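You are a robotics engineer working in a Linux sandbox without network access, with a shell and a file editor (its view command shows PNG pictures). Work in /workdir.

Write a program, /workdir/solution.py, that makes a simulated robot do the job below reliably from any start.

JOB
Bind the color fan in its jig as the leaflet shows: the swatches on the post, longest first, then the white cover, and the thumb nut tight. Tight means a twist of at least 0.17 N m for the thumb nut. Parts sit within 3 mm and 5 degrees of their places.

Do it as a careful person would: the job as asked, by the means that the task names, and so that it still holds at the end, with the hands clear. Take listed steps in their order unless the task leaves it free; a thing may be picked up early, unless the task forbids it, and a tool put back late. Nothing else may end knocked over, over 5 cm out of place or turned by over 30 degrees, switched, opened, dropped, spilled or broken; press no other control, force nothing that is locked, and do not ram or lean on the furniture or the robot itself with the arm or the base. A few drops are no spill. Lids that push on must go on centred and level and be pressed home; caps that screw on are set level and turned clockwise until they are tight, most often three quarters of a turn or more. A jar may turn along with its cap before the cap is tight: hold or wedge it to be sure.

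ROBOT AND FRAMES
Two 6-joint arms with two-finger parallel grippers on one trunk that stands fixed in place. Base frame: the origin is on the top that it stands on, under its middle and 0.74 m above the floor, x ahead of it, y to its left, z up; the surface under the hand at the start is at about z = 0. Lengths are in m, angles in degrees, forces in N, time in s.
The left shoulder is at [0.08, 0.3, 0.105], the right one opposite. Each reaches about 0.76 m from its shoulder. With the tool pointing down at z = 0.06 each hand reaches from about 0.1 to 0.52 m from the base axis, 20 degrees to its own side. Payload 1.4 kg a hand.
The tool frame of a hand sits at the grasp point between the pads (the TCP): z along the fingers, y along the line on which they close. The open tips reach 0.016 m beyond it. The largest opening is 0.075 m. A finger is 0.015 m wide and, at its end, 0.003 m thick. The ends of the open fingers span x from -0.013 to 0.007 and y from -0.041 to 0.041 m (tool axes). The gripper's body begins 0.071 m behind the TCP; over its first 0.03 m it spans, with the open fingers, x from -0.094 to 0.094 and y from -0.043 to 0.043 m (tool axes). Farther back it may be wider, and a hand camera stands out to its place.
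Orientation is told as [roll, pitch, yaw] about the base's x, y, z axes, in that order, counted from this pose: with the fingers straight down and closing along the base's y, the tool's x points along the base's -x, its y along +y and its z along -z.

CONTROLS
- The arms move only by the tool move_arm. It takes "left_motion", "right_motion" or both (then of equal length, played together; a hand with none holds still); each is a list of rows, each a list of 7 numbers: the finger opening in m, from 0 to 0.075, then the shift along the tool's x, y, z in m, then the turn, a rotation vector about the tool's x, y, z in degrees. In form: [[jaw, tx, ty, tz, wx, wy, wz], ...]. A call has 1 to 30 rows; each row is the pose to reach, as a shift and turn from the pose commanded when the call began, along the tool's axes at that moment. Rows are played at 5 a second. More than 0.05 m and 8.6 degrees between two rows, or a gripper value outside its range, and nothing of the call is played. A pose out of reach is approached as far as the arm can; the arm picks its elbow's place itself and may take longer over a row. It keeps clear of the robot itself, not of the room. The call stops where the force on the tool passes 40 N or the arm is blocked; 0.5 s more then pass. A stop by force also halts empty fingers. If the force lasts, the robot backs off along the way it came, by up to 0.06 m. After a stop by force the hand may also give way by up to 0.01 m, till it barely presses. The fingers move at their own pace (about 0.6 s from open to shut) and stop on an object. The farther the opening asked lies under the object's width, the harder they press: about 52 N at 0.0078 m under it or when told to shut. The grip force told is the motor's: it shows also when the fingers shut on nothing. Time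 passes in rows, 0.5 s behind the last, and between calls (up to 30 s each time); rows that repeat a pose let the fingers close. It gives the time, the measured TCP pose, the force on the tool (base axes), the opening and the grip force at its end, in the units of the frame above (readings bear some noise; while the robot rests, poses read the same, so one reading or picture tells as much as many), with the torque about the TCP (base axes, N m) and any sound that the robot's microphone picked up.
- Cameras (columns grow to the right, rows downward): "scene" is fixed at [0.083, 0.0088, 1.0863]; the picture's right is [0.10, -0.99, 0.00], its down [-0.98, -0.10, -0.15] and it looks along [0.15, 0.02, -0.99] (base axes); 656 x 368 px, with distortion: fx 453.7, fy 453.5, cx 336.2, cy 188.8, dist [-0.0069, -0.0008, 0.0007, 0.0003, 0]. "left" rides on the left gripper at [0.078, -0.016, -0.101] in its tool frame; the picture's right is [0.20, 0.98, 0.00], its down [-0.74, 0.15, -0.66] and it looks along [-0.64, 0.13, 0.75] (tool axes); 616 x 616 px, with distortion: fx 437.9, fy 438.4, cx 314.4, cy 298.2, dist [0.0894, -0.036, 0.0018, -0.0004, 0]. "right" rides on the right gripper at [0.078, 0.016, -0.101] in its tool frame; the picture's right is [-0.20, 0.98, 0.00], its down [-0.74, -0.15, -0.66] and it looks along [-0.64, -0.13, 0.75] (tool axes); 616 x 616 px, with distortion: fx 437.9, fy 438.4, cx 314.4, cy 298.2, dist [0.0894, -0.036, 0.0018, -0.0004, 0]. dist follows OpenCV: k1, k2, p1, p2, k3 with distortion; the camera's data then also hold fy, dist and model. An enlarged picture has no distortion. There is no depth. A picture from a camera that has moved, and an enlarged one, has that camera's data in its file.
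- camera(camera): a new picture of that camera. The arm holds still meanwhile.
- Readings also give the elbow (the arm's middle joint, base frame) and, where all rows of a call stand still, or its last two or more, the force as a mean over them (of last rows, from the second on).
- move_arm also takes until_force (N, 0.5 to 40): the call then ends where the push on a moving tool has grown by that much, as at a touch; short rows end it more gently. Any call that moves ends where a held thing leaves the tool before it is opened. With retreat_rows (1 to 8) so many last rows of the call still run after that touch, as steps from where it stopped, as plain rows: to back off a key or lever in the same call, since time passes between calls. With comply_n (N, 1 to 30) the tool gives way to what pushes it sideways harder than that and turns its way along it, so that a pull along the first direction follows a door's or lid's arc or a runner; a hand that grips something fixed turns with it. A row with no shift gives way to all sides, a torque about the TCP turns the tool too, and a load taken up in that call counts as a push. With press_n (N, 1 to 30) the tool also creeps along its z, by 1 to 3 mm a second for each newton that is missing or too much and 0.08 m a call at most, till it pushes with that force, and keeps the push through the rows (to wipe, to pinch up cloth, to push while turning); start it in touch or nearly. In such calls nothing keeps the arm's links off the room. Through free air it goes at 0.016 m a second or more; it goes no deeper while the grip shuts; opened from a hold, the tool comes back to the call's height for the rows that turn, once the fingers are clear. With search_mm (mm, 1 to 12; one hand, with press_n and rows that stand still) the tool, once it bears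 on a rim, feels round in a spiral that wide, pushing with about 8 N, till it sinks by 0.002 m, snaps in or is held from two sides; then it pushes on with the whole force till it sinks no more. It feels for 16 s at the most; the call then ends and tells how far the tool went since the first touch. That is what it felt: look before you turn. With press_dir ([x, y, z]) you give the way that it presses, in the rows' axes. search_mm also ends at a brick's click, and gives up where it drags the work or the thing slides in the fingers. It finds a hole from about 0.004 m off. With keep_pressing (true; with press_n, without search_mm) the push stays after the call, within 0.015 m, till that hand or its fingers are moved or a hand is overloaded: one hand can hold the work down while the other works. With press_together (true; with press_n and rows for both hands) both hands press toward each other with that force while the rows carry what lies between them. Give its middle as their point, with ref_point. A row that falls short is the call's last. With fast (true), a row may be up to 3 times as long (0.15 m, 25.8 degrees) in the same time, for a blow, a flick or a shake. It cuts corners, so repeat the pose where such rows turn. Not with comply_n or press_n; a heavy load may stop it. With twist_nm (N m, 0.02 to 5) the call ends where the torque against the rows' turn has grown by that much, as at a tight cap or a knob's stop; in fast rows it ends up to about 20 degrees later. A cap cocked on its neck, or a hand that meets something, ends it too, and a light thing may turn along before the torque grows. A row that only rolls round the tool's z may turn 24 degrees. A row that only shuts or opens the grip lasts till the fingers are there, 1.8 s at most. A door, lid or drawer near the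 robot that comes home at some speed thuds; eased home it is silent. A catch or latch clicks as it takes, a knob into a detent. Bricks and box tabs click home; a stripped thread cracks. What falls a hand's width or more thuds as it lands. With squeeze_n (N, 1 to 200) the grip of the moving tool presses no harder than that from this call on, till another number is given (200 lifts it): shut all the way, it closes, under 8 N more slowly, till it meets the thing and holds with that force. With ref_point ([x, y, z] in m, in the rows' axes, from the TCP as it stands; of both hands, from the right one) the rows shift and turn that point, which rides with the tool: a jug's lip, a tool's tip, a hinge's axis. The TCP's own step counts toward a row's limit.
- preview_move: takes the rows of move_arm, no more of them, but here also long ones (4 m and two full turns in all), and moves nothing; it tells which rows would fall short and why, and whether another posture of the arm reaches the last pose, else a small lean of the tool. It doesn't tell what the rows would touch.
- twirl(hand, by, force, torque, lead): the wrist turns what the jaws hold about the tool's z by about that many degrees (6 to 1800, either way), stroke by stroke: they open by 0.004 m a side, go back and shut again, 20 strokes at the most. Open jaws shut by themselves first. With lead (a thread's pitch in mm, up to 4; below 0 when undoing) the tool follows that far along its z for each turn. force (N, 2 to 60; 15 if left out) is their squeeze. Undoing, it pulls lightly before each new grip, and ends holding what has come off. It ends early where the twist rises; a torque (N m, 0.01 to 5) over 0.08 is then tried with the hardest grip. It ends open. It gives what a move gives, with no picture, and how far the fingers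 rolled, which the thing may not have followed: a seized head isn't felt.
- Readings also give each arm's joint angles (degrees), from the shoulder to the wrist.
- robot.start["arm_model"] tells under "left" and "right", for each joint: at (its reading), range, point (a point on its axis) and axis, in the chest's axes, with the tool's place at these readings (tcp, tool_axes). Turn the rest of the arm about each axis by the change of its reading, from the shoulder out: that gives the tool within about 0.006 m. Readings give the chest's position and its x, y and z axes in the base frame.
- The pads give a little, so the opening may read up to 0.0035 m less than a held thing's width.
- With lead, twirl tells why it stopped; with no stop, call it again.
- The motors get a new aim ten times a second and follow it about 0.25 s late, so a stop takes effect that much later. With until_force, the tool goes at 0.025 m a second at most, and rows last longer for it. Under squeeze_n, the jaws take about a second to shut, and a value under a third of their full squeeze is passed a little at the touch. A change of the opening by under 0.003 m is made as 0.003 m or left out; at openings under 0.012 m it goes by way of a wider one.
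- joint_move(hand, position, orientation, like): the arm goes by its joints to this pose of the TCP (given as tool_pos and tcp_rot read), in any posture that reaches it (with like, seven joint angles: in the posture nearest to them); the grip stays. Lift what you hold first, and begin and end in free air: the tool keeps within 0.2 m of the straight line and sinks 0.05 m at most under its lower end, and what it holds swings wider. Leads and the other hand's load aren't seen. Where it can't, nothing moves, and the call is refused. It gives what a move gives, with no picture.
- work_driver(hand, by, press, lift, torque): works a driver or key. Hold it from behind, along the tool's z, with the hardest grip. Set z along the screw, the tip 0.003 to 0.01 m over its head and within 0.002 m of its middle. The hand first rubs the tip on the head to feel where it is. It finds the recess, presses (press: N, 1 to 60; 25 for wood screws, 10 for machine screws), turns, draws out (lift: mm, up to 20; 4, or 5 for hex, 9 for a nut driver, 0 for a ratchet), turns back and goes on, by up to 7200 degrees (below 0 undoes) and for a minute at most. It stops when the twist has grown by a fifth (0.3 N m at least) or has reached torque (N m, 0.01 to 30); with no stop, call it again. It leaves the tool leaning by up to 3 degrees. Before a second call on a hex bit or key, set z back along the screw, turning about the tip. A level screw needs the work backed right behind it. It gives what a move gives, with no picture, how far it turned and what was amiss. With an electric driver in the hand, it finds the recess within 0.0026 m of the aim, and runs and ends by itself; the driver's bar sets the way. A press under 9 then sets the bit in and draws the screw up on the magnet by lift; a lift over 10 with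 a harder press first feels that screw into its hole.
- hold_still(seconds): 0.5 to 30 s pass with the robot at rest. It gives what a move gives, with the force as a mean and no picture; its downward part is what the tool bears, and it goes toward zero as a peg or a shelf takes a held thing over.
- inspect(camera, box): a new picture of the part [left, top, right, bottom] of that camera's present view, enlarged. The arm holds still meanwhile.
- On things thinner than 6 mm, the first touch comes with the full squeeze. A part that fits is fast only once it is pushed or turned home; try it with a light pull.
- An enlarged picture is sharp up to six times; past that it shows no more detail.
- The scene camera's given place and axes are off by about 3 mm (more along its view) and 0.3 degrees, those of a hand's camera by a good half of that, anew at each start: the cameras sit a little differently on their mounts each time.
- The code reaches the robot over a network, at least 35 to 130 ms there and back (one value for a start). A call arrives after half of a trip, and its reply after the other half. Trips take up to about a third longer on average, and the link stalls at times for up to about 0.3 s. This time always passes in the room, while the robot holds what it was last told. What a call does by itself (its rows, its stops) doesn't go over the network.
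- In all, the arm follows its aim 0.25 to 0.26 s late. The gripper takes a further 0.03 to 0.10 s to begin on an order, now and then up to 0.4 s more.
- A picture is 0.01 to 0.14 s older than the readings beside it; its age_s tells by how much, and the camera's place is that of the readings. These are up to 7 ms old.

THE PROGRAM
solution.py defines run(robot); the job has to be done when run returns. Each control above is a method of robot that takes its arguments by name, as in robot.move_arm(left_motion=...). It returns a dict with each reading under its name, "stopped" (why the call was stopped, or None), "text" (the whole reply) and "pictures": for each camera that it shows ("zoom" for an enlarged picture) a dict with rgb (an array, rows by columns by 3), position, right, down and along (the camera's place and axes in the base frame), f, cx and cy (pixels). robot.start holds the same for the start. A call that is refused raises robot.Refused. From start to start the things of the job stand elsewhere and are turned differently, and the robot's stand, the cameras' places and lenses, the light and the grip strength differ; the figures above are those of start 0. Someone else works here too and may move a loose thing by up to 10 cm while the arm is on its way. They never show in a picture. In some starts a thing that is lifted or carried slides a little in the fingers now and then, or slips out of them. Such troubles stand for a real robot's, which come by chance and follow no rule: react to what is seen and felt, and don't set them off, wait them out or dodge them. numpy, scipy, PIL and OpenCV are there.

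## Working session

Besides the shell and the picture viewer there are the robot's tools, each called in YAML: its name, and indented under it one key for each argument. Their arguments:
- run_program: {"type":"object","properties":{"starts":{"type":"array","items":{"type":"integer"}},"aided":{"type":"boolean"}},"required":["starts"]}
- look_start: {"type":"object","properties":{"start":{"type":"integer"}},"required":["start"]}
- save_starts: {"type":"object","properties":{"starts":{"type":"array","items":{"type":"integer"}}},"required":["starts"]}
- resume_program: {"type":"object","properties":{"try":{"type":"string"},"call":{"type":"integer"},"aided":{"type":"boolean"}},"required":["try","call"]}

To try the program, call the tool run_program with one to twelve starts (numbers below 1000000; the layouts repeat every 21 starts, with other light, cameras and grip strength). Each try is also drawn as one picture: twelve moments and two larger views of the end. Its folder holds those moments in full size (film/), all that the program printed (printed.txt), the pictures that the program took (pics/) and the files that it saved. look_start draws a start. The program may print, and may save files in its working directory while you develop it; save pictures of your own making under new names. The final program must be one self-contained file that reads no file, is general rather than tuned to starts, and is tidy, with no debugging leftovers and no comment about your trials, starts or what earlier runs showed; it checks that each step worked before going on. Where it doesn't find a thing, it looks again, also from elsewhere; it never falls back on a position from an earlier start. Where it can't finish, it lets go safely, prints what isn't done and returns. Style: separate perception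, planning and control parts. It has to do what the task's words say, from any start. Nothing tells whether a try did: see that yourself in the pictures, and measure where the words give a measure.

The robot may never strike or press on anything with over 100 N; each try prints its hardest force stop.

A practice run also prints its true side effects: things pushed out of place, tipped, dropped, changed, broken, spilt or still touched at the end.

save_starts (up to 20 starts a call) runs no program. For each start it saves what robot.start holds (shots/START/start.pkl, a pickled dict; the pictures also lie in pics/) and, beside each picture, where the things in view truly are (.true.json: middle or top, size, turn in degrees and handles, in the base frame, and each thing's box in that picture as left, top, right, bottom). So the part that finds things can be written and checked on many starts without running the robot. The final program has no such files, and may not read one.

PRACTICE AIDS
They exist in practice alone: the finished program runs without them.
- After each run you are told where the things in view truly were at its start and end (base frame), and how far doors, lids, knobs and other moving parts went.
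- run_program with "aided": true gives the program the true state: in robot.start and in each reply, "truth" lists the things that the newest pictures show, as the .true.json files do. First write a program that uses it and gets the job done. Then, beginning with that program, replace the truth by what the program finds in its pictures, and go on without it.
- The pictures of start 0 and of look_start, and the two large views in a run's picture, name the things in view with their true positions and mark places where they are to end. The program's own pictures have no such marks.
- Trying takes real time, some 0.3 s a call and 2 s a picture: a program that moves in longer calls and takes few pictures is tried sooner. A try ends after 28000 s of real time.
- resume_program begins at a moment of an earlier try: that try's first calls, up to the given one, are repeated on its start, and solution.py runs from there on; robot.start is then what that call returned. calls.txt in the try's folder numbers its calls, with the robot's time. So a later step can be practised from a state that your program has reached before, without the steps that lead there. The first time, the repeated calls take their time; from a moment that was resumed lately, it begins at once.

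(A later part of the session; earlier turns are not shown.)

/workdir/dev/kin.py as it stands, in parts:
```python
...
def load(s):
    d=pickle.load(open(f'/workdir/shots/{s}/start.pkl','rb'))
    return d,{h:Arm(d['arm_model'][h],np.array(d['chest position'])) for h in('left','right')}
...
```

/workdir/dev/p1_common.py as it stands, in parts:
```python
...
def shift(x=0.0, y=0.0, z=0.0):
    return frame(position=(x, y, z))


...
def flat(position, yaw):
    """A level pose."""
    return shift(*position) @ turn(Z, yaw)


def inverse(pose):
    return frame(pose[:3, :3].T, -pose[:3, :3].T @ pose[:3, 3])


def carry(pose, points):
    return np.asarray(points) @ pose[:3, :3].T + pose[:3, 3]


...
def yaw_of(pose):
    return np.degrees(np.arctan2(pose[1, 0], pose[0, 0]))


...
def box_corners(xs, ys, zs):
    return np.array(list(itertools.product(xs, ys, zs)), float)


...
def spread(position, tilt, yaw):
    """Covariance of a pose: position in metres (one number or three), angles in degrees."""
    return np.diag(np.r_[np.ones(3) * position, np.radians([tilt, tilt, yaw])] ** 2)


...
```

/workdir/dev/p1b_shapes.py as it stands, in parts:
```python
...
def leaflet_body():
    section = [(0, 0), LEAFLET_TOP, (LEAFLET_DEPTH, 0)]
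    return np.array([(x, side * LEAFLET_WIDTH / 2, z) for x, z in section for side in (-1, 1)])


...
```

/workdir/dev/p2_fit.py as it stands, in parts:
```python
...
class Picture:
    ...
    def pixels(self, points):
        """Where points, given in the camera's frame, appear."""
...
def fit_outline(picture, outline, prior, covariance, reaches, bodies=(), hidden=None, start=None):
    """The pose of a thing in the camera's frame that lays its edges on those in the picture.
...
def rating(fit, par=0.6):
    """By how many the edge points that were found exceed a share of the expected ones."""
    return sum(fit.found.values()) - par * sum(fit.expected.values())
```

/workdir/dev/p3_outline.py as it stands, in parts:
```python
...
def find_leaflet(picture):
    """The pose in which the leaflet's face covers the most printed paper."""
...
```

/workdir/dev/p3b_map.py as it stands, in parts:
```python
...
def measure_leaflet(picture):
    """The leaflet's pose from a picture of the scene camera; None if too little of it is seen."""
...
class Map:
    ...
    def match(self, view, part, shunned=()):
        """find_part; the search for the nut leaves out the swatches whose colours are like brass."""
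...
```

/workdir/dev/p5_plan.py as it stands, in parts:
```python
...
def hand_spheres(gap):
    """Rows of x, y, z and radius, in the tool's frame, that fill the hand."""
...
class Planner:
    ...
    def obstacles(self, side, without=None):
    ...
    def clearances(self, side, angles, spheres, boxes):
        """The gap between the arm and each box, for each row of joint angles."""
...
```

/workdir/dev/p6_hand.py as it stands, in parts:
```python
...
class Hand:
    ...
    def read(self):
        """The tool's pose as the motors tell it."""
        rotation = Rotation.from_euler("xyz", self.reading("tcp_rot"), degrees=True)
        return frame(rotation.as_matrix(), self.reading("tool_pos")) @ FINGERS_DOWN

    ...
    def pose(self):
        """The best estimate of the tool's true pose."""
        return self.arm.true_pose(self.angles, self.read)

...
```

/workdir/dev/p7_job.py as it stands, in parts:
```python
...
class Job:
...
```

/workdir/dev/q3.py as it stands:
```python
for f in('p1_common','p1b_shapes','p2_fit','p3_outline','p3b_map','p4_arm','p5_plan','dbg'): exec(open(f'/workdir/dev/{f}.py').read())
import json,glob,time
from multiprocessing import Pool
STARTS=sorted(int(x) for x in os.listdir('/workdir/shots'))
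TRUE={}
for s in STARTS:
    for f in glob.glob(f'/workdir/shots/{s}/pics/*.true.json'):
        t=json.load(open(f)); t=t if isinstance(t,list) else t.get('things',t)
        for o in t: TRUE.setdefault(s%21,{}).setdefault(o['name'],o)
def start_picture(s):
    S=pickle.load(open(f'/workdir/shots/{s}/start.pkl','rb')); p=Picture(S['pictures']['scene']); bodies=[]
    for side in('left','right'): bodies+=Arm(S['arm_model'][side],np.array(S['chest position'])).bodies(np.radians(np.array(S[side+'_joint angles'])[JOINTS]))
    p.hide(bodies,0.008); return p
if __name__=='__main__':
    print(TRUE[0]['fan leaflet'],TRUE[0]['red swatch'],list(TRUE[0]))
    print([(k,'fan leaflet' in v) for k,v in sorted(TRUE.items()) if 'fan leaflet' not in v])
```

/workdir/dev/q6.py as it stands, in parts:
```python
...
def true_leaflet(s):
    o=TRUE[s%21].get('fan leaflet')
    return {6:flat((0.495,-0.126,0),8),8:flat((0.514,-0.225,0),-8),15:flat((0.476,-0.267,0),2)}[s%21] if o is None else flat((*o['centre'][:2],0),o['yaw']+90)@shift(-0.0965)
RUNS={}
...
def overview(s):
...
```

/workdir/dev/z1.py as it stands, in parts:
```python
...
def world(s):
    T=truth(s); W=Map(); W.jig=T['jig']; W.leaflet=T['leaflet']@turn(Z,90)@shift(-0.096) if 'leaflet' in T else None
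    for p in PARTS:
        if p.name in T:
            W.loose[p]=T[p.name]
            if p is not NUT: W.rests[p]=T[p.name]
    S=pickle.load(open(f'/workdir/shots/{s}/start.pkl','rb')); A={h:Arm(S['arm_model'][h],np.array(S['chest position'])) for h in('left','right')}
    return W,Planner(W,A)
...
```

View /workdir/m.png

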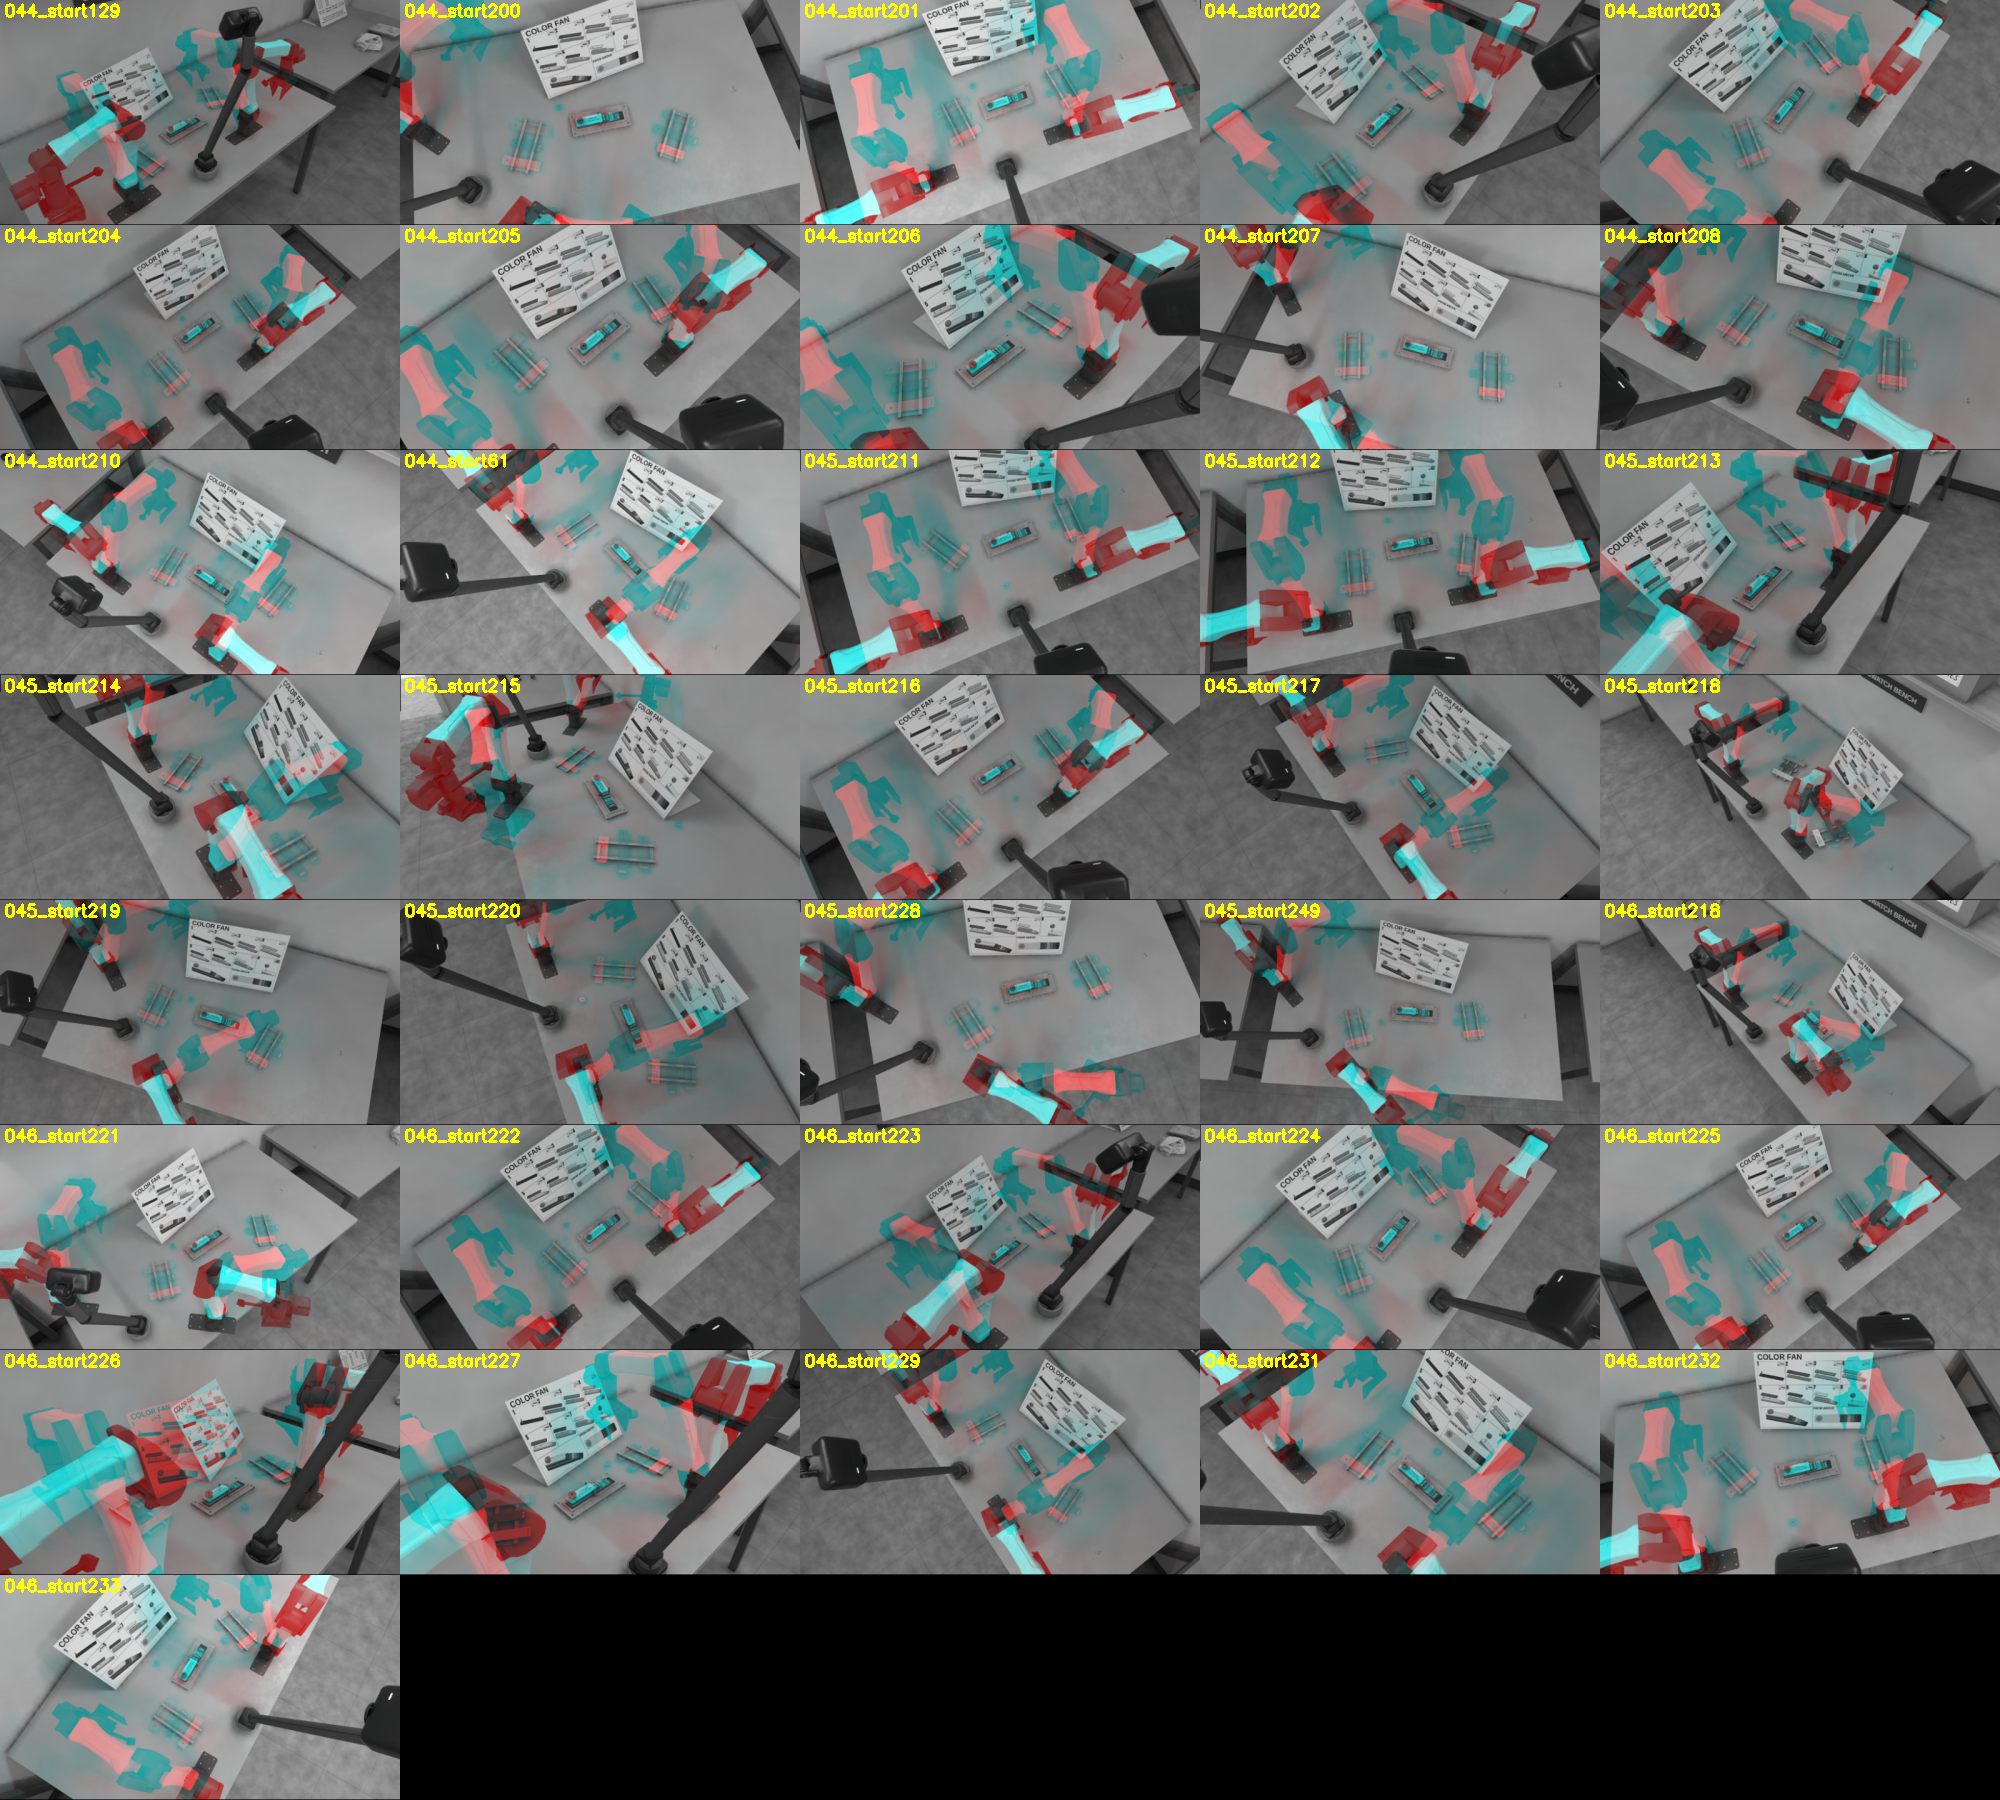

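```bash
cd /workdir; cat > dev/k2.py <<'E'
exec(open('/workdir/dev/q6.py').read().split("if __name__=='__main__':\n    print(len")[0])
from multiprocessing import Pool
def err(s,m):
    if m is None: return np.nan
    return np.linalg.norm(carry(m,leaflet_body())-carry(true_leaflet(s),leaflet_body()),axis=1).max()*1e3
def one(s):
    sets=overview(s)
    if len(sets)<2: return None
    p=sets[1][-1]; m=measure_leaflet(p); t=true_leaflet(s); d=p.pose[:3,3]-carry(t,(0.075,0,0.13))
    return s,s%21,err(s,m),np.degrees(np.arcsin(d[2]/np.linalg.norm(d))),np.linalg.norm(d),m is not None and ((inverse(t)@m)[:2,3]*1e3).round().tolist()
if __name__=='__main__':
    with Pool(os.cpu_count()) as P: R=[r for r in P.map(one,sorted(RUNS)) if r]
    e=np.array([r[2] for r in R]); print(len(R),np.nanpercentile(e,[50,75,90,95,100]).round(),np.isnan(e).sum())
    for r in sorted(R,key=lambda r:-np.nan_to_num(r[2],nan=999))[:16]: print('%d (%d) err %.0f elev %.0f dist %.2f %s'%r)
E
nproc; time python dev/k2.py; grep -n "^def fit_outline" -A75 dev/p2_fit.py | cut -d- -f2- | cut -c1-140; grep -n "^def paleness" -A22 dev/p3_outline.py | cut -d- -f2-; grep -n "^def print_votes" -A14 dev/p3_outline.py | cut -d- -f2-;  grep -n "^def rating" -A8 dev/p*.py | cut -d- -f3-; grep -n "^def line_edges" -A14 dev/p*.py | cut -d- -f3-
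```

```text
2
35 [ 9. 12. 16. 17. 47.] 0
226 (16) err 47 elev 26 dist 1.15 [33.0, -31.0]
210 (0) err 17 elev 57 dist 1.47 [-8.0, 7.0]
204 (15) err 17 elev 55 dist 1.13 [-13.0, 10.0]
218 (8) err 17 elev 49 dist 1.77 [-14.0, -5.0]
225 (15) err 14 elev 55 dist 1.13 [-9.0, -1.0]
129 (3) err 14 elev 33 dist 1.54 [12.0, 3.0]
217 (7) err 13 elev 60 dist 1.42 [-9.0, 0.0]
211 (1) err 12 elev 57 dist 1.15 [-11.0, 4.0]
214 (4) err 12 elev 43 dist 1.13 [-9.0, 2.0]
223 (13) err 12 elev 35 dist 1.48 [-9.0, 2.0]
231 (0) err 11 elev 53 dist 1.12 [5.0, 1.0]
221 (11) err 11 elev 46 dist 1.57 [2.0, -8.0]
216 (6) err 10 elev 55 dist 1.11 [0.0, 1.0]
202 (13) err 10 elev 42 dist 1.12 [-5.0, -0.0]
227 (17) err 10 elev 29 dist 1.13 [-4.0, 6.0]
220 (10) err 10 elev 58 dist 1.09 [-1.0, 5.0]
131:def fit_outline(picture, outline, prior, covariance, reaches, bodies=(), hidden=None, start=None):
    """The pose of a thing in the camera's frame that lays its edges on those in the picture.

    `outline(eye, reach)` gives the edges as seen from the point `eye` of the thing's frame;
    `bodies` are convex bodies in that frame which hide some of them.
    """
    pose = prior if start is None else start
    belief = np.linalg.inv(covariance)
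    result = Fit(pose, covariance, {}, {})
    for reach in reaches:
        mask = picture.covered_by([carry(pose, body) for body in bodies], 0.0007)
        if hidden is not None:
            mask |= hidden
        traced = [(edges.name, trace_edges(picture, pose, edges, reach, mask))
                  for edges in outline(inverse(pose)[:3, 3], reach) if len(edges.points)]
        traced = [(name, trace) for name, trace in traced if trace is not None]
        if not traced:
            break
        names = np.concatenate([[name] * len(trace[0]) for name, trace in traced])
        points, pixels, normal, found = (np.concatenate(c) for c in zip(*[t for _, t in traced]))
        per_metre = picture.focal[0] / carry(pose, points)[:, 2]

        def misses(guess):
            return np.sum((picture.pixels(carry(guess, points)) - pixels) * normal, 1)

        for share in (1.0, 0.6, 0.4, 0.3, 0.25):
            miss = misses(pose)
            slopes = np.array([misses(pose @ from_step(s * 1e-5)) - miss
                               for s in np.eye(6)]).T / 1e-5
            scale = np.maximum(share * reach * per_metre, 0.7)
            weight = found / (1 + (miss / scale) ** 2) ** 2 / np.maximum(0.5 * scale, 1.0) ** 2
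            knowledge = belief + slopes.T @ (slopes * weight[:, None])
            pull = belief @ to_step(inverse(prior) @ pose) + slopes.T @ (weight * miss)
            pose = pose @ from_step(-np.linalg.solve(knowledge, pull))
        good = found & (np.abs(misses(pose)) < np.maximum(0.0004 * per_metre, 1.0))
        kinds = sorted(set(names))
        result = Fit(pose, np.linalg.inv(knowledge),
                     {kind: int(good[names == kind].sum()) for kind in kinds},
                     {kind: int((names == kind).sum()) for kind in kinds})
    return result


def agreement(fit, *kinds):
    """The share of the expected edge points that were found where the fit puts them."""
    kinds = kinds or fit.expected
    return sum(fit.found.get(k, 0) for k in kinds) / max(1, sum(fit.expected.get(k, 0) for k in kinds))


def rating(fit, par=0.6):
    """By how many the edge points that were found exceed a share of the expected ones."""
    return sum(fit.found.values()) - par * sum(fit.expected.values())


42:def paleness(colours):
    return 3 * np.log(colours.min(-1) + 10)


def darkness(colours):
    return -2 * np.log(colours.mean(-1) + 5)


def contrast(colours):
    """The measure that best parts the two sides of the edge near the middle of each row."""
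    middle = colours.shape[1] // 2
    change = colours[:, middle - 9:middle - 3].mean(1) - colours[:, middle + 4:middle + 10].mean(1)
    size = np.linalg.norm(change, axis=1, keepdims=True)
    return np.einsum("ijk,ik->ij", colours, unit(change) / np.maximum(size, 35.0))


def fingertip_outline(gap):
    """The edges of the two fingertips that the hand's own camera sees, in the tool's frame."""
    edges = []
    for side in (-1, 1):
        for out, *ends in [(1, (0.0055, 0.0032, 0.014), (0.0062, 0.0048, 0.002)),
                           (-1, (0.004, 0, TIP), (-0.004, 0, TIP)),
                           (-1, (-0.0066, 0, 0.0145), (-0.0195, 0, 0.0))]:
351:def print_votes(picture):
    """From -1 to 1, how much each part of a picture looks like white paper with print on it."""
    light = (picture.rgb / picture.table_colour).min(2) + 0.01
    size = (int(0.02 * picture.focal[0] / np.linalg.norm(picture.pose[:3, 3] - (0.5, 0, 0.1))) * 2 + 1,) * 2
    paper = cv2.morphologyEx(light, cv2.MORPH_CLOSE, np.ones(size))
    ink = cv2.blur(np.minimum(1 - light / paper, 0.3), size)
    printed = ramp(paper, 1.12, 0.2) * ramp(ink, 0.04, 0.03)
    return cv2.blur(np.where(picture.hidden, printed / 2, 2 * printed - 1), size).astype(np.float32)


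def find_leaflet(picture):
    """The pose in which the leaflet's face covers the most printed paper."""
    face = box_corners(np.linspace(0.05, 0.95, 8), np.linspace(-0.46, 0.46, 11), (0,))[:, [0, 1, 0]] \
        * (LEAFLET_TOP[0], LEAFLET_WIDTH, LEAFLET_TOP[1])
    front = unit(np.array([-LEAFLET_TOP[1], 0, LEAFLET_TOP[0]]))
dev/p2_fit.py:179:def rating(fit, par=0.6):
    """By how many the edge points that were found exceed a share of the expected ones."""
    return sum(fit.found.values()) - par * sum(fit.expected.values())


dev/p2_fit.py:80:def line_edges(name, start, end, outward, measure, pitch=0.002):
    start, end = np.array(start, float), np.array(end, float)
    count = max(2, int(np.linalg.norm(end - start) / pitch + 0.3))
    points = start + (np.arange(count)[:, None] + 0.5) / count * (end - start)
    return Edges(name, points, np.tile(unit(end - start), (count, 1)),
                 np.tile(outward, (count, 1)), measure)


def some_edges(edges, keep):
    return edges._replace(points=edges.points[keep], along=edges.along[keep],
                          outward=edges.outward[keep])


def trace_edges(picture, pose, edges, reach, hidden):
    """Search across each edge point, `reach` metres to either side, for the edge in the picture.
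real	0m30.540s
user	0m46.340s
sys	0m7.292s
```

```bash
cd /workdir; cat > dev/k3.py <<'E'
exec(open('/workdir/dev/q6.py').read().split("if __name__=='__main__':\n    print(len")[0])
s=int(sys.argv[1]); sets=overview(s); ims=[]
for ps in sets:
    p=ps[-1]; m=measure_leaflet(p); t=true_leaflet(s)
    im=cv2.resize(np.where(p.hidden[...,None],p.rgb*0.6+(0,0,60),p.rgb).astype(np.uint8)[...,::-1].copy(),None,fx=3,fy=3,interpolation=cv2.INTER_CUBIC)
    for L,c in ((m,(0,0,255)),(t,(0,255,0))):
        if L is None: continue
        px=(p.pixels(carry(inverse(p.pose)@L,leaflet_body()))+0.5)*3
        cv2.polylines(im,[px[[0,1,3,2]].astype(np.int32)],True,c,1)
        f=fit_outline(p,leaflet_outline,inverse(p.pose)@L,spread((0.02,0.02,0.001),0.2,3),(0.008,0.004,0.004)); print(c,f.found,f.expected,rating(f,0.3),((inverse(t)@p.pose@f.pose)[:3,3]*1e3).round(),np.sqrt(np.diag(f.covariance)).round(4))
    c=px.mean(0).astype(int); ims.append(im[max(0,c[1]-300):max(0,c[1]-300)+600,max(0,c[0]-400):max(0,c[0]-400)+800])
cv2.imwrite('/workdir/m.png',np.hstack(ims))
E
python dev/k3.py 226
```

```text
(0, 0, 255) {np.str_('side'): 125} {np.str_('side'): 178} 71.6 [13. -9.  1.] [0.0013 0.001  0.001  0.0025 0.0033 0.0035]
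(0, 255, 0) {np.str_('side'): 74} {np.str_('side'): 178} 20.6 [-6.  0.  0.] [0.0035 0.0019 0.0009 0.0029 0.0033 0.0057]
(0, 0, 255) {np.str_('side'): 117} {np.str_('side'): 130} 78.0 [ 33. -31.   1.] [0.0016 0.0016 0.0007 0.0025 0.0032 0.0067]
(0, 255, 0) {np.str_('side'): 48} {np.str_('side'): 128} 9.600000000000001 [-1. -2.  0.] [0.0032 0.0022 0.001  0.0032 0.0034 0.0071]
```

View /workdir/m.png

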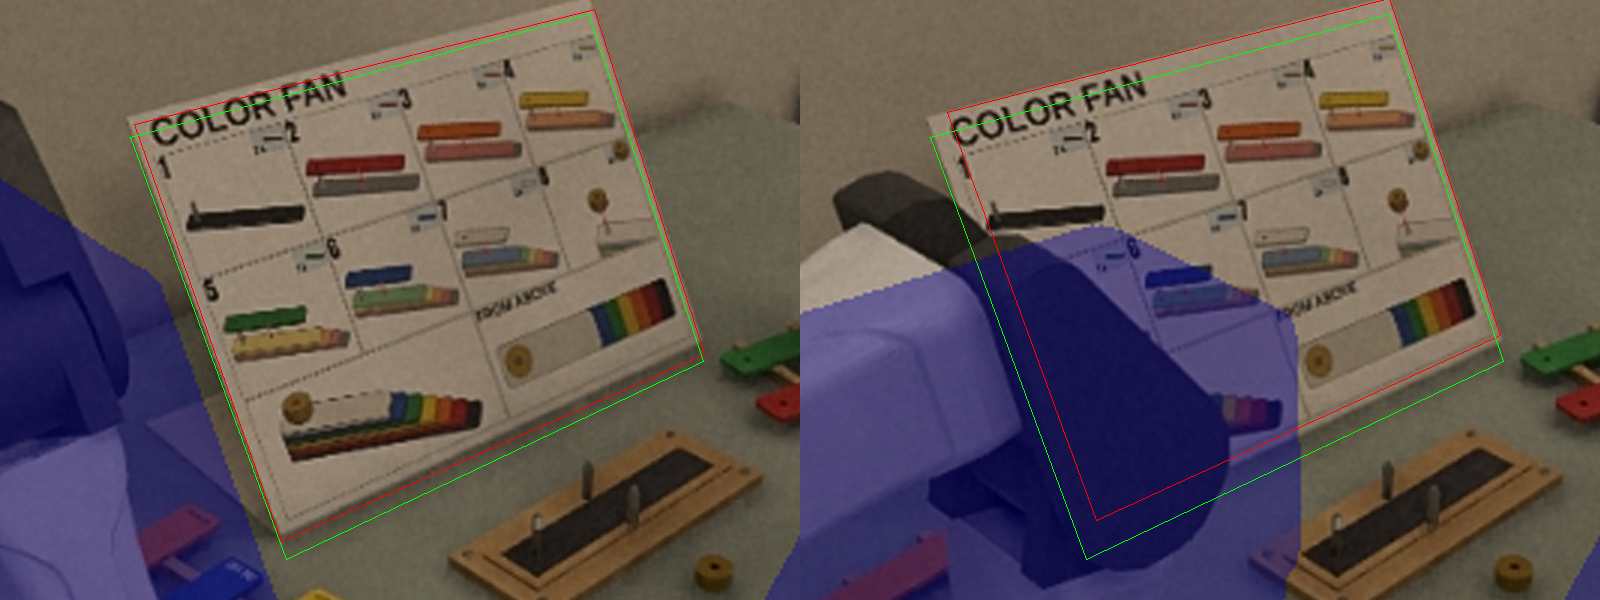

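```bash
cd /workdir; cat > dev/k4.py <<'E'
exec(open('/workdir/dev/q6.py').read().split("if __name__=='__main__':\n    print(len")[0])
for f in('p4_arm','p5_plan','p6_hand','p7_job'): exec(open(f'/workdir/dev/{f}.py').read())
import re
class R: start=pickle.load(open('/workdir/shots/16/start.pkl','rb'))
j=Job(R); P=j.planner
for run in sys.argv[1:]:
  for d in sorted(glob.glob(f'/workdir/runs/{run}*')):
    s=int(d.split('start')[1]); j.world.leaflet=true_leaflet(s); rows=[]
    for l in open(d+'/calls.log'):
        m=re.match(r'(\d+) [\d.]+ ([lr]) .* q (\[.*?\])',l)
        if m:
            side='left' if m[2]=='l' else 'right'
            rows.append((P.clearances(side,[np.radians(eval(m[3]))],hand_spheres(0.05),P.obstacles(side)[4:5])[0,0]*1e3,int(m[1]),m[2]))
    rows.sort(); print(d[-12:],s%21,' '.join('%.0f@%d%s'%r for r in rows[:4]),'n<40:',sum(r[0]<40 for r in rows))
E
python dev/k4.py 044 045 046; python - <<'E'
import json
T=json.load(open('/workdir/shots/16/pics/000_scene.true.json')); T=T if isinstance(T,list) else T['things']
for t in T: print(t['name'],t.get('centre'),t.get('yaw'))
E
```

```text
044_start129 3  n<40: 0
044_start200 11  n<40: 0
044_start201 12  n<40: 0
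044_start202 13  n<40: 0
044_start203 14  n<40: 0
044_start204 15  n<40: 0
044_start205 16  n<40: 0
044_start206 17  n<40: 0
044_start207 18  n<40: 0
044_start208 19  n<40: 0
044_start210 0  n<40: 0
/044_start61 19  n<40: 0
045_start211 1  n<40: 0
045_start212 2  n<40: 0
045_start213 3  n<40: 0
045_start214 4  n<40: 0
045_start215 5  n<40: 0
045_start216 6  n<40: 0
045_start217 7  n<40: 0
045_start218 8  n<40: 0
045_start219 9  n<40: 0
045_start220 10  n<40: 0
045_start228 18  n<40: 0
045_start249 18  n<40: 0
046_start218 8  n<40: 0
046_start221 11  n<40: 0
046_start222 12  n<40: 0
046_start223 13  n<40: 0
046_start224 14  n<40: 0
046_start225 15  n<40: 0
046_start226 16  n<40: 0
046_start227 17  n<40: 0
046_start229 19  n<40: 0
046_start231 0  n<40: 0
046_start232 1  n<40: 0
046_start233 2  n<40: 0
red swatch [0.251, -0.411, 0.014] -102.0
orange swatch [0.452, 0.134, 0.014] -85.0
yellow swatch [0.317, 0.121, 0.014] -85.0
green swatch [0.317, -0.425, 0.014] -102.0
blue swatch [0.385, 0.128, 0.014] -85.0
fan front cover [0.184, -0.396, 0.014] -102.0
thumb nut [0.175, -0.147, 0.008] -32.0
drying rest [0.251, -0.411, 0.006] -102.0
drying rest [0.385, 0.128, 0.006] -85.0
fan back cover [0.268, -0.15, 0.028] -90.0
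fan leaflet [0.496, -0.189, 0.133] -94.0
```

```bash
cd /workdir; cat dev/c.sh; sed -n 15,17p runs/046_start226/calls.log | cut -c1-600
```

```text
#!/bin/bash
# usage: c.sh run first last
sed -n "$2,$3p" /workdir/runs/$1/calls.log | sed -e 's/stopped in row/ROW/g; s/ (the readings are from after the stop)//; s/; the commanded pose is now the measured one//g; s/^ *[0-9.]* //; s/move_arm //; s/ T \[[^]]*\]//' | cut -c1-${4:-260}
 0.8 15 camera {'camera': 'right'}
 1.7 16 24.6 move_arm r 3x jaw 50 [0.0, 0.0, 0.0] [0.0, 0.0, 0.0]  -> [278.0, -120.2, 106.1] [1.1, 0.9, 89.6] F [-0.9, -0.9, -1.3] T [-0.03, 0.03, 0.01] q [45.6, 10.3, 97.8, 73.3, 89.8, -44.0] 49.9 0.0  
 1.5 17 27.3 move_arm r 11x jaw 50 [256.8, 3.5, 22.9] [1.5, -11.6, 7.0]  -> [273.4, -378.8, 86.4] [0.0, -10.4, 82.4] F [5.9, 0.5, 2.0] T [-0.02, 0.09, -0.06] q [-16.9, -9.4, 120.8, 70.3, 79.7, -99.5] 49.9 0.1  
```

```bash
cd /workdir; sed -i "s/m=re.match(r'(\\\\d+) \[\\\\d.\]+ (\[lr\]) .\* q/m=re.search(r' (\\\\d+) [\\\\d.]+ move_arm ([lr]) .* q/" dev/k4.py; grep -n "re.search" dev/k4.py; python dev/k4.py 044 045 046
```

```text
10:        m=re.search(r' (\d+) [\d.]+ move_arm ([lr]) .* q (\[.*?\])',l)
044_start129 3 51@366r 51@365r 51@379r 51@377r n<40: 0
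044_start200 11 14@131r 16@132r 16@133r 20@238r n<40: 17
044_start201 12 10@241l 11@243l 12@245l 12@247l n<40: 7
044_start202 13 45@225r 45@223r 49@221r 52@226r n<40: 0
044_start203 14 49@128r 49@130r 50@134r 50@126r n<40: 0
044_start204 15 17@238r 17@240r 20@236r 21@241r n<40: 5
044_start205 16 36@114r 37@116r 40@112r 43@117r n<40: 3
044_start206 17 29@232r 29@230r 34@228r 35@233r n<40: 4
044_start207 18 59@124r 60@122r 61@126r 61@131r n<40: 0
044_start208 19 85@47l 113@57l 113@59l 114@55l n<40: 0
044_start210 0 5@243r 5@245r 10@241r 11@246r n<40: 17
/044_start61 19 83@54l 115@64l 115@66l 116@48r n<40: 0
045_start211 1 43@138r 43@136r 44@132r 44@134r n<40: 0
045_start212 2 22@262r 23@260r 27@258r 28@263r n<40: 5
045_start213 3 88@23r 89@25r 89@27r 94@21r n<40: 0
045_start214 4 72@134r 72@132r 73@130r 76@135r n<40: 0
045_start215 5 -1@260r -1@262r -1@258r 0@263r n<40: 8
045_start216 6 98@50l 126@353r 126@370r 126@377r n<40: 0
045_start217 7 29@65l 30@59l 30@63l 30@61l n<40: 6
045_start218 8 195@65r 196@63r 198@61r 200@66r n<40: 0
045_start219 9 53@187r 53@186r 54@185r 55@198r n<40: 0
045_start220 10 25@64l 25@62l 27@60l 32@58l n<40: 6
045_start228 18 30@148r 30@150r 31@151r 32@146r n<40: 9
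045_start249 18 61@127r 62@125r 62@129r 62@144r n<40: 0
046_start218 8 36@218l 88@317r 89@315r 92@313r n<40: 1
046_start221 11 18@139r 20@138r 21@137r 23@148r n<40: 19
046_start222 12 18@256r 18@254r 18@258r 18@260r n<40: 15
046_start223 13 45@251r 46@249r 48@247r 49@252r n<40: 0
046_start224 14 49@127r 49@129r 53@125r 54@130r n<40: 0
046_start225 15 21@263r 22@265r 23@261r 27@266r n<40: 5
046_start226 16 24@306r 24@287r 27@288r 36@155r n<40: 7
046_start227 17 23@259r 24@257r 28@255r 30@260r n<40: 5
046_start229 19 86@49l 115@61l 115@59l 116@43r n<40: 0
046_start231 0 7@246r 7@244r 10@242r 13@247r n<40: 16
046_start232 1 44@117r 44@119r 45@120r 47@115r n<40: 0
046_start233 2 25@278r 25@276r 26@280r 26@282r n<40: 7
```

```bash
cd /workdir; grep -n "PLAN thumb" runs/046_start226/log.txt | head -3; awk '/PLAN thumb/{c++} c>=1 && c<=13' runs/046_start226/log.txt | cut -c1-170 | head -70; grep -h "  nut p" runs/04[456]*/log.txt | awk '{for(i=1;i<=NF;i++) if($i ~ /^[01]\.[0-9][0-9]$/){print $i; break}}' | sort | uniq -c | tr '\n' ' '
```

```text
133:#285 PLAN thumb nut right x0 h-70 p-0 r0 d-3.9 
135:#286 PLAN thumb nut right x0 h-70 p-0 r0 d-3.9 
137:#286 PLAN thumb nut right x0 h70 p-0 r0 d-3.9 
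#285 PLAN thumb nut right x0 h-70 p-0 r0 d-3.9 
Trouble: there is no clear way for the right arm.
#286 PLAN thumb nut right x0 h-70 p-0 r0 d-3.9 
Trouble: there is no clear way for the right arm.
#286 PLAN thumb nut right x0 h70 p-0 r0 d-3.9 
 locate p99 None
Trouble: the thumb nut is not where it was seen.
#289 PLAN thumb nut right x0 h-20 p45 r0 d-3.9 (380 -90 0.0 y-60.0 l0.0)
 locate p100 (505 -504 29.5 y136.7 l79.7) 0.67 si 22/33
  nut p101 (519 -495 20.8 y123.8 l79.1) 0.74 si 54/73
Trouble: the thumb nut has to be taken in another way.
#293 PLAN thumb nut right x3 h134 p-59 r-0 d-1.6 (287 32 3.7 y-79.1 l24.1)
 locate p102 None
Trouble: the thumb nut is not where it was seen.
#295 PLAN thumb nut right x0 h170 p30 r0 d-3.9 (350 0 0.0 y-90.0 l0.0)
 locate p103 (542 -511 11.3 y-43.6 l75.2) 0.66 si 48/73
  nut p104 (535 -509 17.5 y-41.0 l75.3) 0.70 si 50/71
Trouble: the thumb nut has to be taken in another way.
#298 PLAN thumb nut right x-3 h-127 p55 r-0 d-1.5 (291 29 2.4 y23.6 l15.3)
 locate p105 None
Trouble: the thumb nut is not where it was seen.
#300 PLAN thumb nut right x0 h-50 p40 r0 d-3.9 (380 -90 0.0 y-90.0 l0.0)
 locate p106 None
Trouble: the thumb nut is not where it was seen.
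#302 PLAN thumb nut right x0 h-20 p45 r0 d-3.9 (380 -90 0.0 y-60.0 l0.0)
 locate p107 (547 -483 12.3 y143.1 l77.8) 0.72 si 31/43
  nut p108 (539 -492 19.5 y156.9 l79.8) 0.72 si 52/72
Trouble: the thumb nut has to be taken in another way.
#305 PLAN thumb nut right x2 h118 p-60 r0 d-1.6 (287 32 3.9 y-94.0 l24.8)
 locate p109 None
Trouble: the thumb nut is not where it was seen.
#307 PLAN thumb nut right x0 h130 p30 r0 d-3.9 (290 0 0.0 y-90.0 l0.0)
 locate p110 (537 -505 30.7 y108.3 l87.5) 0.68 si 45/66
  nut p111 (538 -504 31.5 y80.0 l86.4) 0.70 si 50/71
Trouble: the thumb nut has to be taken in another way.
#310 PLAN thumb nut right x-4 h-51 p-86 r0 d-3.5 (282 35 12.1 y62.9 l86.4)
 locate p112 (549 -525 11.6 y-91.5 l104.5) 0.66 si 48/73
  nut p113 (546 -509 11.5 y-82.8 l76.1) 0.76 si 54/71
Trouble: the thumb nut has to be taken in another way.
#313 PLAN thumb nut None
 false lead thumb nut [ 545. -518.   14.]
Trouble: the thumb nut lies where no hand can take it.
overview 5 pics jig (278 -82 0.0 y-90.0 l0.0) leaflet (431 -216 0.0 y-4.2 l0.0) brass(182 -152 0.0 y60.0 l0.0)
#319 searched thumb nut jig (278 -82 0.0 y-90.0 l0.0) brass(182 -152 0.0 y60.0 l0.0)
      2 0.00       2 0.70       1 0.72       1 0.74       1 0.76       2 0.96       2 0.97       3 0.98       4 0.99      48 1.00 
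```

```bash
cd /workdir; grep "  nut p" runs/0*/log.txt | awk '{for(i=1;i<=NF;i++) if($i ~ /^[01]\.[0-9][0-9]$/){ if($i<0.96) print; break}}' | cut -c1-150; grep -h "  nut p" runs/0*/log.txt | wc -l; grep -B3 -A4 "  nut p.* 0.00" runs/04[456]*/log.txt | cut -c1-190
```

```text
runs/027_start17/log.txt:  nut p1 (399 -215 14.1 y174.1 l179.1) 0.86 br 36/56 ho 24/24 si 63/63
runs/028_start0/log.txt:  nut p39 (228 -87 2.2 y-3.6 l3.6) 0.92 ho 24/24 si 56/63
runs/028_start0/log.txt:  nut p46 (219 -79 2.7 y-1.8 l4.1) 0.94 ho 24/24 si 58/63
runs/028_start0/log.txt:  nut p69 (233 -94 13.5 y46.7 l89.5) 0.93 si 67/72
runs/028_start10/log.txt:  nut p39 (234 -93 10.2 y-120.2 l91.3) 0.76 si 54/71
runs/028_start10/log.txt:  nut p48 (237 -95 1.7 y-2.1 l3.7) 0.89 ho 24/24 si 53/63
runs/028_start10/log.txt:  nut p55 (226 -86 0.2 y-4.4 l3.8) 0.91 ho 24/24 si 55/63
runs/028_start10/log.txt:  nut p69 (232 -94 12.8 y-66.8 l94.3) 0.77 si 56/73
runs/028_start14/log.txt:  nut p4 (101 -171 0.6 y3.4 l6.1) 0.94 ho 24/24 si 58/63
runs/028_start14/log.txt:  nut p11 (227 -84 10.6 y-82.7 l87.9) 0.80 br 22/22 si 53/72
runs/028_start14/log.txt:  nut p25 (213 -88 10.8 y-177.4 l91.5) 0.78 si 56/72
runs/028_start14/log.txt:  nut p48 (250 37 15.8 y-179.0 l179.6) 0.86 br 39/58 ho 24/24 si 61/63
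runs/028_start21/log.txt:  nut p28 (234 -92 11.2 y-116.5 l92.2) 0.88 si 64/73
runs/029_start12/log.txt:  nut p16 (408 -272 12.1 y-179.3 l178.8) 0.92 br 45/56 ho 24/24 si 63/63
runs/029_start12/log.txt:  nut p41 (404 -278 7.8 y125.6 l87.0) 0.64 br 37/40 ho 4/24 si 46/71
runs/029_start12/log.txt:  nut p59 (411 -280 12.2 y-175.7 l90.4) 0.94 br 13/13 si 66/71
runs/029_start12/log.txt:  nut p68 (414 -275 0.3 y0.3 l0.3) 0.93 br 15/22 ho 24/24 si 64/65
runs/029_start18/log.txt:  nut p17 (352 -268 15.1 y-176.7 l179.2) 0.87 br 38/55 ho 24/24 si 61/63
runs/029_start18/log.txt:  nut p33 (356 -246 14.6 y-178.7 l179.5) 0.92 br 36/40 ho 24/24 si 57/63
runs/029_start18/log.txt:  nut p51 (351 -272 -0.9 y-1.4 l4.8) 0.93 ho 24/24 si 57/63
runs/029_start18/log.txt:  nut p76 (353 -275 -0.0 y14.7 l3.9) 0.94 ho 24/24 si 58/63
runs/029_start3/log.txt:  nut p2 (125 -471 3.3 y-2.6 l4.7) 0.95 ho 24/24 si 59/63
runs/029_start3/log.txt:  nut p20 (122 -463 1.4 y-0.7 l4.1) 0.95 ho 24/24 si 59/63
runs/029_start3/log.txt:  nut p38 (114 -464 0.9 y0.3 l2.4) 0.93 ho 24/24 si 57/63
runs/029_start6/log.txt:  nut p11 (408 114 13.2 y132.2 l89.2) 0.92 br 51/59 ho 23/24 si 61/63
runs/029_start6/log.txt:  nut p22 (402 109 4.3 y177.2 l91.1) 0.79 si 55/70
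runs/029_start6/log.txt:  nut p63 (435 -334 -10.2 y0.2 l23.1) 0.82 ho 22/24 si 49/63
runs/029_start6/log.txt:  nut p73 (442 -320 8.2 y165.6 l91.9) 0.72 br 21/22 ho 10/24 si 53/71
runs/029_start6/log.txt:  nut p75 (440 -321 5.1 y131.3 l92.4) 0.92 si 67/73
runs/029_start6/log.txt:  nut p78 (447 -332 2.2 y148.3 l44.4) 0.58 br 11/21 ho 20/24 si 32/63
runs/029_start6/log.txt:  nut p80 (444 -323 10.5 y-65.5 l87.6) 0.89 si 64/72
runs/029_start6/log.txt:  nut p94 (442 -332 0.8 y0.3 l1.5) 0.93 ho 23/24 si 58/63
runs/029_start6/log.txt:  nut p100 (443 -335 9.1 y151.2 l88.7) 0.84 br 37/39 ho 18/24 si 59/73
runs/029_start6/log.txt:  nut p102 (442 -336 9.6 y1.6 l91.8) 0.81 si 60/74
runs/029_start9/log.txt:  nut p9 (288 -265 12.8 y-96.8 l89.6) 0.92 br 50/58 ho 21/24 si 63/63
runs/029_start9/log.txt:  nut p16 (294 -269 13.3 y-179.6 l179.5) 0.87 br 38/55 ho 23/24 si 63/63
runs/029_start9/log.txt:  nut p18 (289 -267 8.5 y-179.6 l178.7) 0.91 br 36/40 ho 24/24 si 55/63
runs/029_start9/log.txt:  nut p49 (287 -260 9.6 y-159.1 l89.7) 0.94 br 22/22 si 67/73
runs/029_start9/log.txt:  nut p58 (292 -258 -1.2 y0.6 l4.4) 0.95 ho 24/24 si 59/63
runs/029_start9/log.txt:  nut p65 (293 -281 -0.3 y1.9 l4.6) 0.94 ho 24/24 si 58/63
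runs/030_start3/log.txt:  nut p31 (383 -49 8.1 y-64.0 l87.7) 0.92 si 66/72
runs/030_start6/log.txt:  nut p10 (395 120 12.7 y151.8 l89.0) 0.95 br 51/59 ho 24/24 si 63/63
runs/030_start6/log.txt:  nut p17 (442 -299 12.3 y179.5 l178.6) 0.95 br 49/56 ho 24/24 si 63/63
runs/030_start6/log.txt:  nut p55 (440 -333 -1.7 y-176.9 l3.7) 0.94 ho 24/24 si 58/63
runs/030_start6/log.txt:  nut p61 (438 -337 13.1 y-98.8 l90.2) 0.95 br 40/40 ho 24/24 si 66/73
runs/030_start6/log.txt:  nut p63 (439 -338 13.2 y-175.1 l90.5) 0.95 br 14/14 si 67/71
runs/030_start9/log.txt:  nut p18 (294 -269 12.8 y-176.6 l178.7) 0.89 br 41/57 ho 24/24 si 63/63
runs/030_start9/log.txt:  nut p20 (290 -268 9.2 y176.1 l177.3) 0.90 br 34/40 ho 24/24 si 56/63
runs/030_start9/log.txt:  nut p39 (320 -291 -0.1 y-6.0 l5.0) 0.95 ho 24/24 si 59/63
runs/031_start52/log.txt:  nut p76 (544 -219 27.2 y-149.8 l95.3) 0.80 si 36/45
runs/031_start52/log.txt:  nut p80 (583 -255 56.0 y131.1 l73.9) 0.69 si 48/70
runs/031_start52/log.txt:  nut p93 (622 -44 33.3 y144.2 l59.3) 0.78 br 19/19 ho 24/24 si 40/63
runs/031_start52/log.txt:  nut p99 (624 -48 32.5 y177.4 l58.2) 0.78 br 20/20 ho 24/24 si 39/63
runs/031_start52/log.txt:  nut p105 (621 -44 35.1 y84.4 l59.4) 0.80 br 17/17 ho 24/24 si 42/63
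runs/031_start52/log.txt:  nut p117 (635 -35 38.6 y166.8 l77.5) 0.91 ho 22/24 si 57/63
runs/046_start221/log.txt:  nut p110 (422 -72 8.1 y-53.5 l90.0) 0.00 si 0/72
runs/046_start222/log.txt:  nut p75 (394 -3 8.3 y163.4 l90.0) 0.00 si 0/71
runs/046_start226/log.txt:  nut p101 (519 -495 20.8 y123.8 l79.1) 0.74 si 54/73
runs/046_start226/log.txt:  nut p104 (535 -509 17.5 y-41.0 l75.3) 0.70 si 50/71
runs/046_start226/log.txt:  nut p108 (539 -492 19.5 y156.9 l79.8) 0.72 si 52/72
runs/046_start226/log.txt:  nut p111 (538 -504 31.5 y80.0 l86.4) 0.70 si 50/71
runs/046_start226/log.txt:  nut p113 (546 -509 11.5 y-82.8 l76.1) 0.76 si 54/71
313
runs/046_start221/log.txt- SEATED True white cover [  0.68   0.48   1.18 |  0.20  0.15 -0.40] p108 0.95 en 23/23 ho 17/24 si 93/93 t=376
runs/046_start221/log.txt-#308 PLAN thumb nut right x0 h0 p-0 r0 d-3.9 
runs/046_start221/log.txt- locate p109 (431 -72 -1.3 y121.0 l0.8) 0.97 br 15/16 ho 24/24 si 61/63
runs/046_start221/log.txt:  nut p110 (422 -72 8.1 y-53.5 l90.0) 0.00 si 0/72
runs/046_start221/log.txt-Trouble: the thumb nut has to be taken in another way.
runs/046_start221/log.txt-#312 PLAN thumb nut right x0 h90 p70 r0 d-6.5 (348 -261 12.2 y15.0 l90.0)
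runs/046_start221/log.txt- locate p111 None
runs/046_start221/log.txt- false lead thumb nut [431. -72.  12.]
--
runs/046_start222/log.txt- SEATED True white cover [  0.75  -0.03   0.51 |  0.45 -0.08 -0.02] p73 0.93 en 39/42 ho 16/24 si 96/96 t=333
runs/046_start222/log.txt-#234 PLAN thumb nut left x0 h-40 p-0 r0 d-3.9 
runs/046_start222/log.txt- locate p74 (386 2 -1.2 y0.0 l0.4) 0.97 br 16/16 ho 24/24 si 60/63
runs/046_start222/log.txt:  nut p75 (394 -3 8.3 y163.4 l90.0) 0.00 si 0/71
runs/046_start222/log.txt-Trouble: the thumb nut has to be taken in another way.
runs/046_start222/log.txt-#239 PLAN thumb nut right x0 h-90 p70 r0 d-2.1 (380 -274 4.6 y0.0 l30.0)
runs/046_start222/log.txt- locate p76 (395 -68 -2.5 y58.7 l8.2) 0.93 ho 24/24 si 57/63
runs/046_start222/log.txt-  nut p77 (395 -66 0.3 y58.1 l0.9) 0.97 ho 24/24 si 60/63
```

```bash
cd /workdir; cat > dev/k5.py <<'E'
exec(open('/workdir/dev/q6.py').read().split("if __name__=='__main__':\n    print(len")[0])
from multiprocessing import Pool
def err(s,m): return np.linalg.norm(carry(m,leaflet_body())-carry(true_leaflet(s),leaflet_body()),axis=1).max()*1e3
def fit1(picture,zs):
    guess = inverse(picture.pose) @ find_leaflet(picture)
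    fits = [fit_outline(picture, leaflet_outline, guess @ shift(*offset), spread((0.02, 0.02, zs), 0.2, 3),(0.025, 0.015, 0.008, 0.004)) for offset in box_corners((0, -0.03, -0.06, 0.03), 0.04 * np.arange(-3, 4), (0,))]
    fit = max(fits, key=lambda fit: rating(fit, 0.3)); pose=picture.pose@fit.pose
    return flat((*pose[:2, 3], 0), yaw_of(pose)),fit
def one(s):
    sets=overview(s); out=[]
    for ps in sets:
        for zs in (0.001,0.006):
            m,f=fit1(ps[-1],zs); out+=[err(s,m),sum(f.found.values()),sum(f.expected.values())]
    return [s]+out
if __name__=='__main__':
    with Pool(2) as P: R=np.array([r for r in P.map(one,sorted(RUNS)) if len(r)==13])
    np.set_printoptions(linewidth=200,suppress=True); print(R.round().astype(int))
E
python dev/k5.py
```

```text
[[ 61   4  96 134   7 134 134   5 154 176   5 174 174]
 [129  18  91 119  17 119 119  14 118 128  13 128 128]
 [200   8 159 159   8 158 158   8 159 159   8 158 158]
 [201   6  90  92   6  92  92   5 118 130   5 129 129]
 [202   6  87 127  14 125 126  10 149 169  13 168 168]
 [203   6 111 118   6 118 118   6 148 155   7 155 155]
 [204  17 161 161  19 160 160  17 161 161  18 160 160]
 [205   9 131 151   5 150 150   9 130 151   5 150 150]
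 [206   3 106 106   7 104 104   3 155 155   6 155 155]
 [207   6 144 178   3 178 178   6 146 178   3 178 178]
 [208   6  73  73   6  73  73   6 117 117   6 117 117]
 [210  15  89 141  18 140 140  17 135 178  16 176 178]
 [211  13  68  68  13  68  68  12 107 107  10 107 107]
 [212   7  83  83   6  84  84   6 114 114   6 114 114]
 [213   6 105 123  13 116 123   2 117 141  10 141 141]
 [214  13 107 109  15 106 108  12 177 177  13 176 176]
 [215   6 131 144   5 143 143   5 174 178   5 178 178]
 [216  10 100 156  11 155 155  10 100 156  11 155 155]
 [217  12 140 140  18 130 139  13 178 178  15 178 178]
 [218  14 134 134  18 134 134  17 175 178  21 178 178]
 [219  10 140 157  11 156 156   7 171 178   9 178 178]
 [220  13  89 137  10 137 137  10 116 178  11 178 178]
 [221  11 149 178  11 178 178  11 151 178  11 178 178]
 [222   8 104 112  10 110 110   8 145 150   7 149 149]
 [223   8  82 128  22 121 127  12 165 178  23 173 177]
 [224   8 120 120  14 119 119   9 159 159  12 158 158]
 [225  14 135 157  15 156 156  14 136 157  15 156 156]
 [226  25 125 178   5 178 178  47 117 130   4 124 128]
 [227   9 116 116  10 116 116  10 173 173  12 173 173]
 [228   7 114 114   7 114 114   7 114 114   7 114 114]
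 [229   4 140 141   6 141 141   5 178 178   6 178 178]
 [231  11  84 118   6 114 118  11 120 158   2 158 158]
 [232   6  73  73   5  73  73   5 126 126   4 126 126]
 [233   8 137 146   9 144 144   8 148 158   9 157 157]
 [249  10 178 178   7 178 178  10 178 178   7 178 178]]
```

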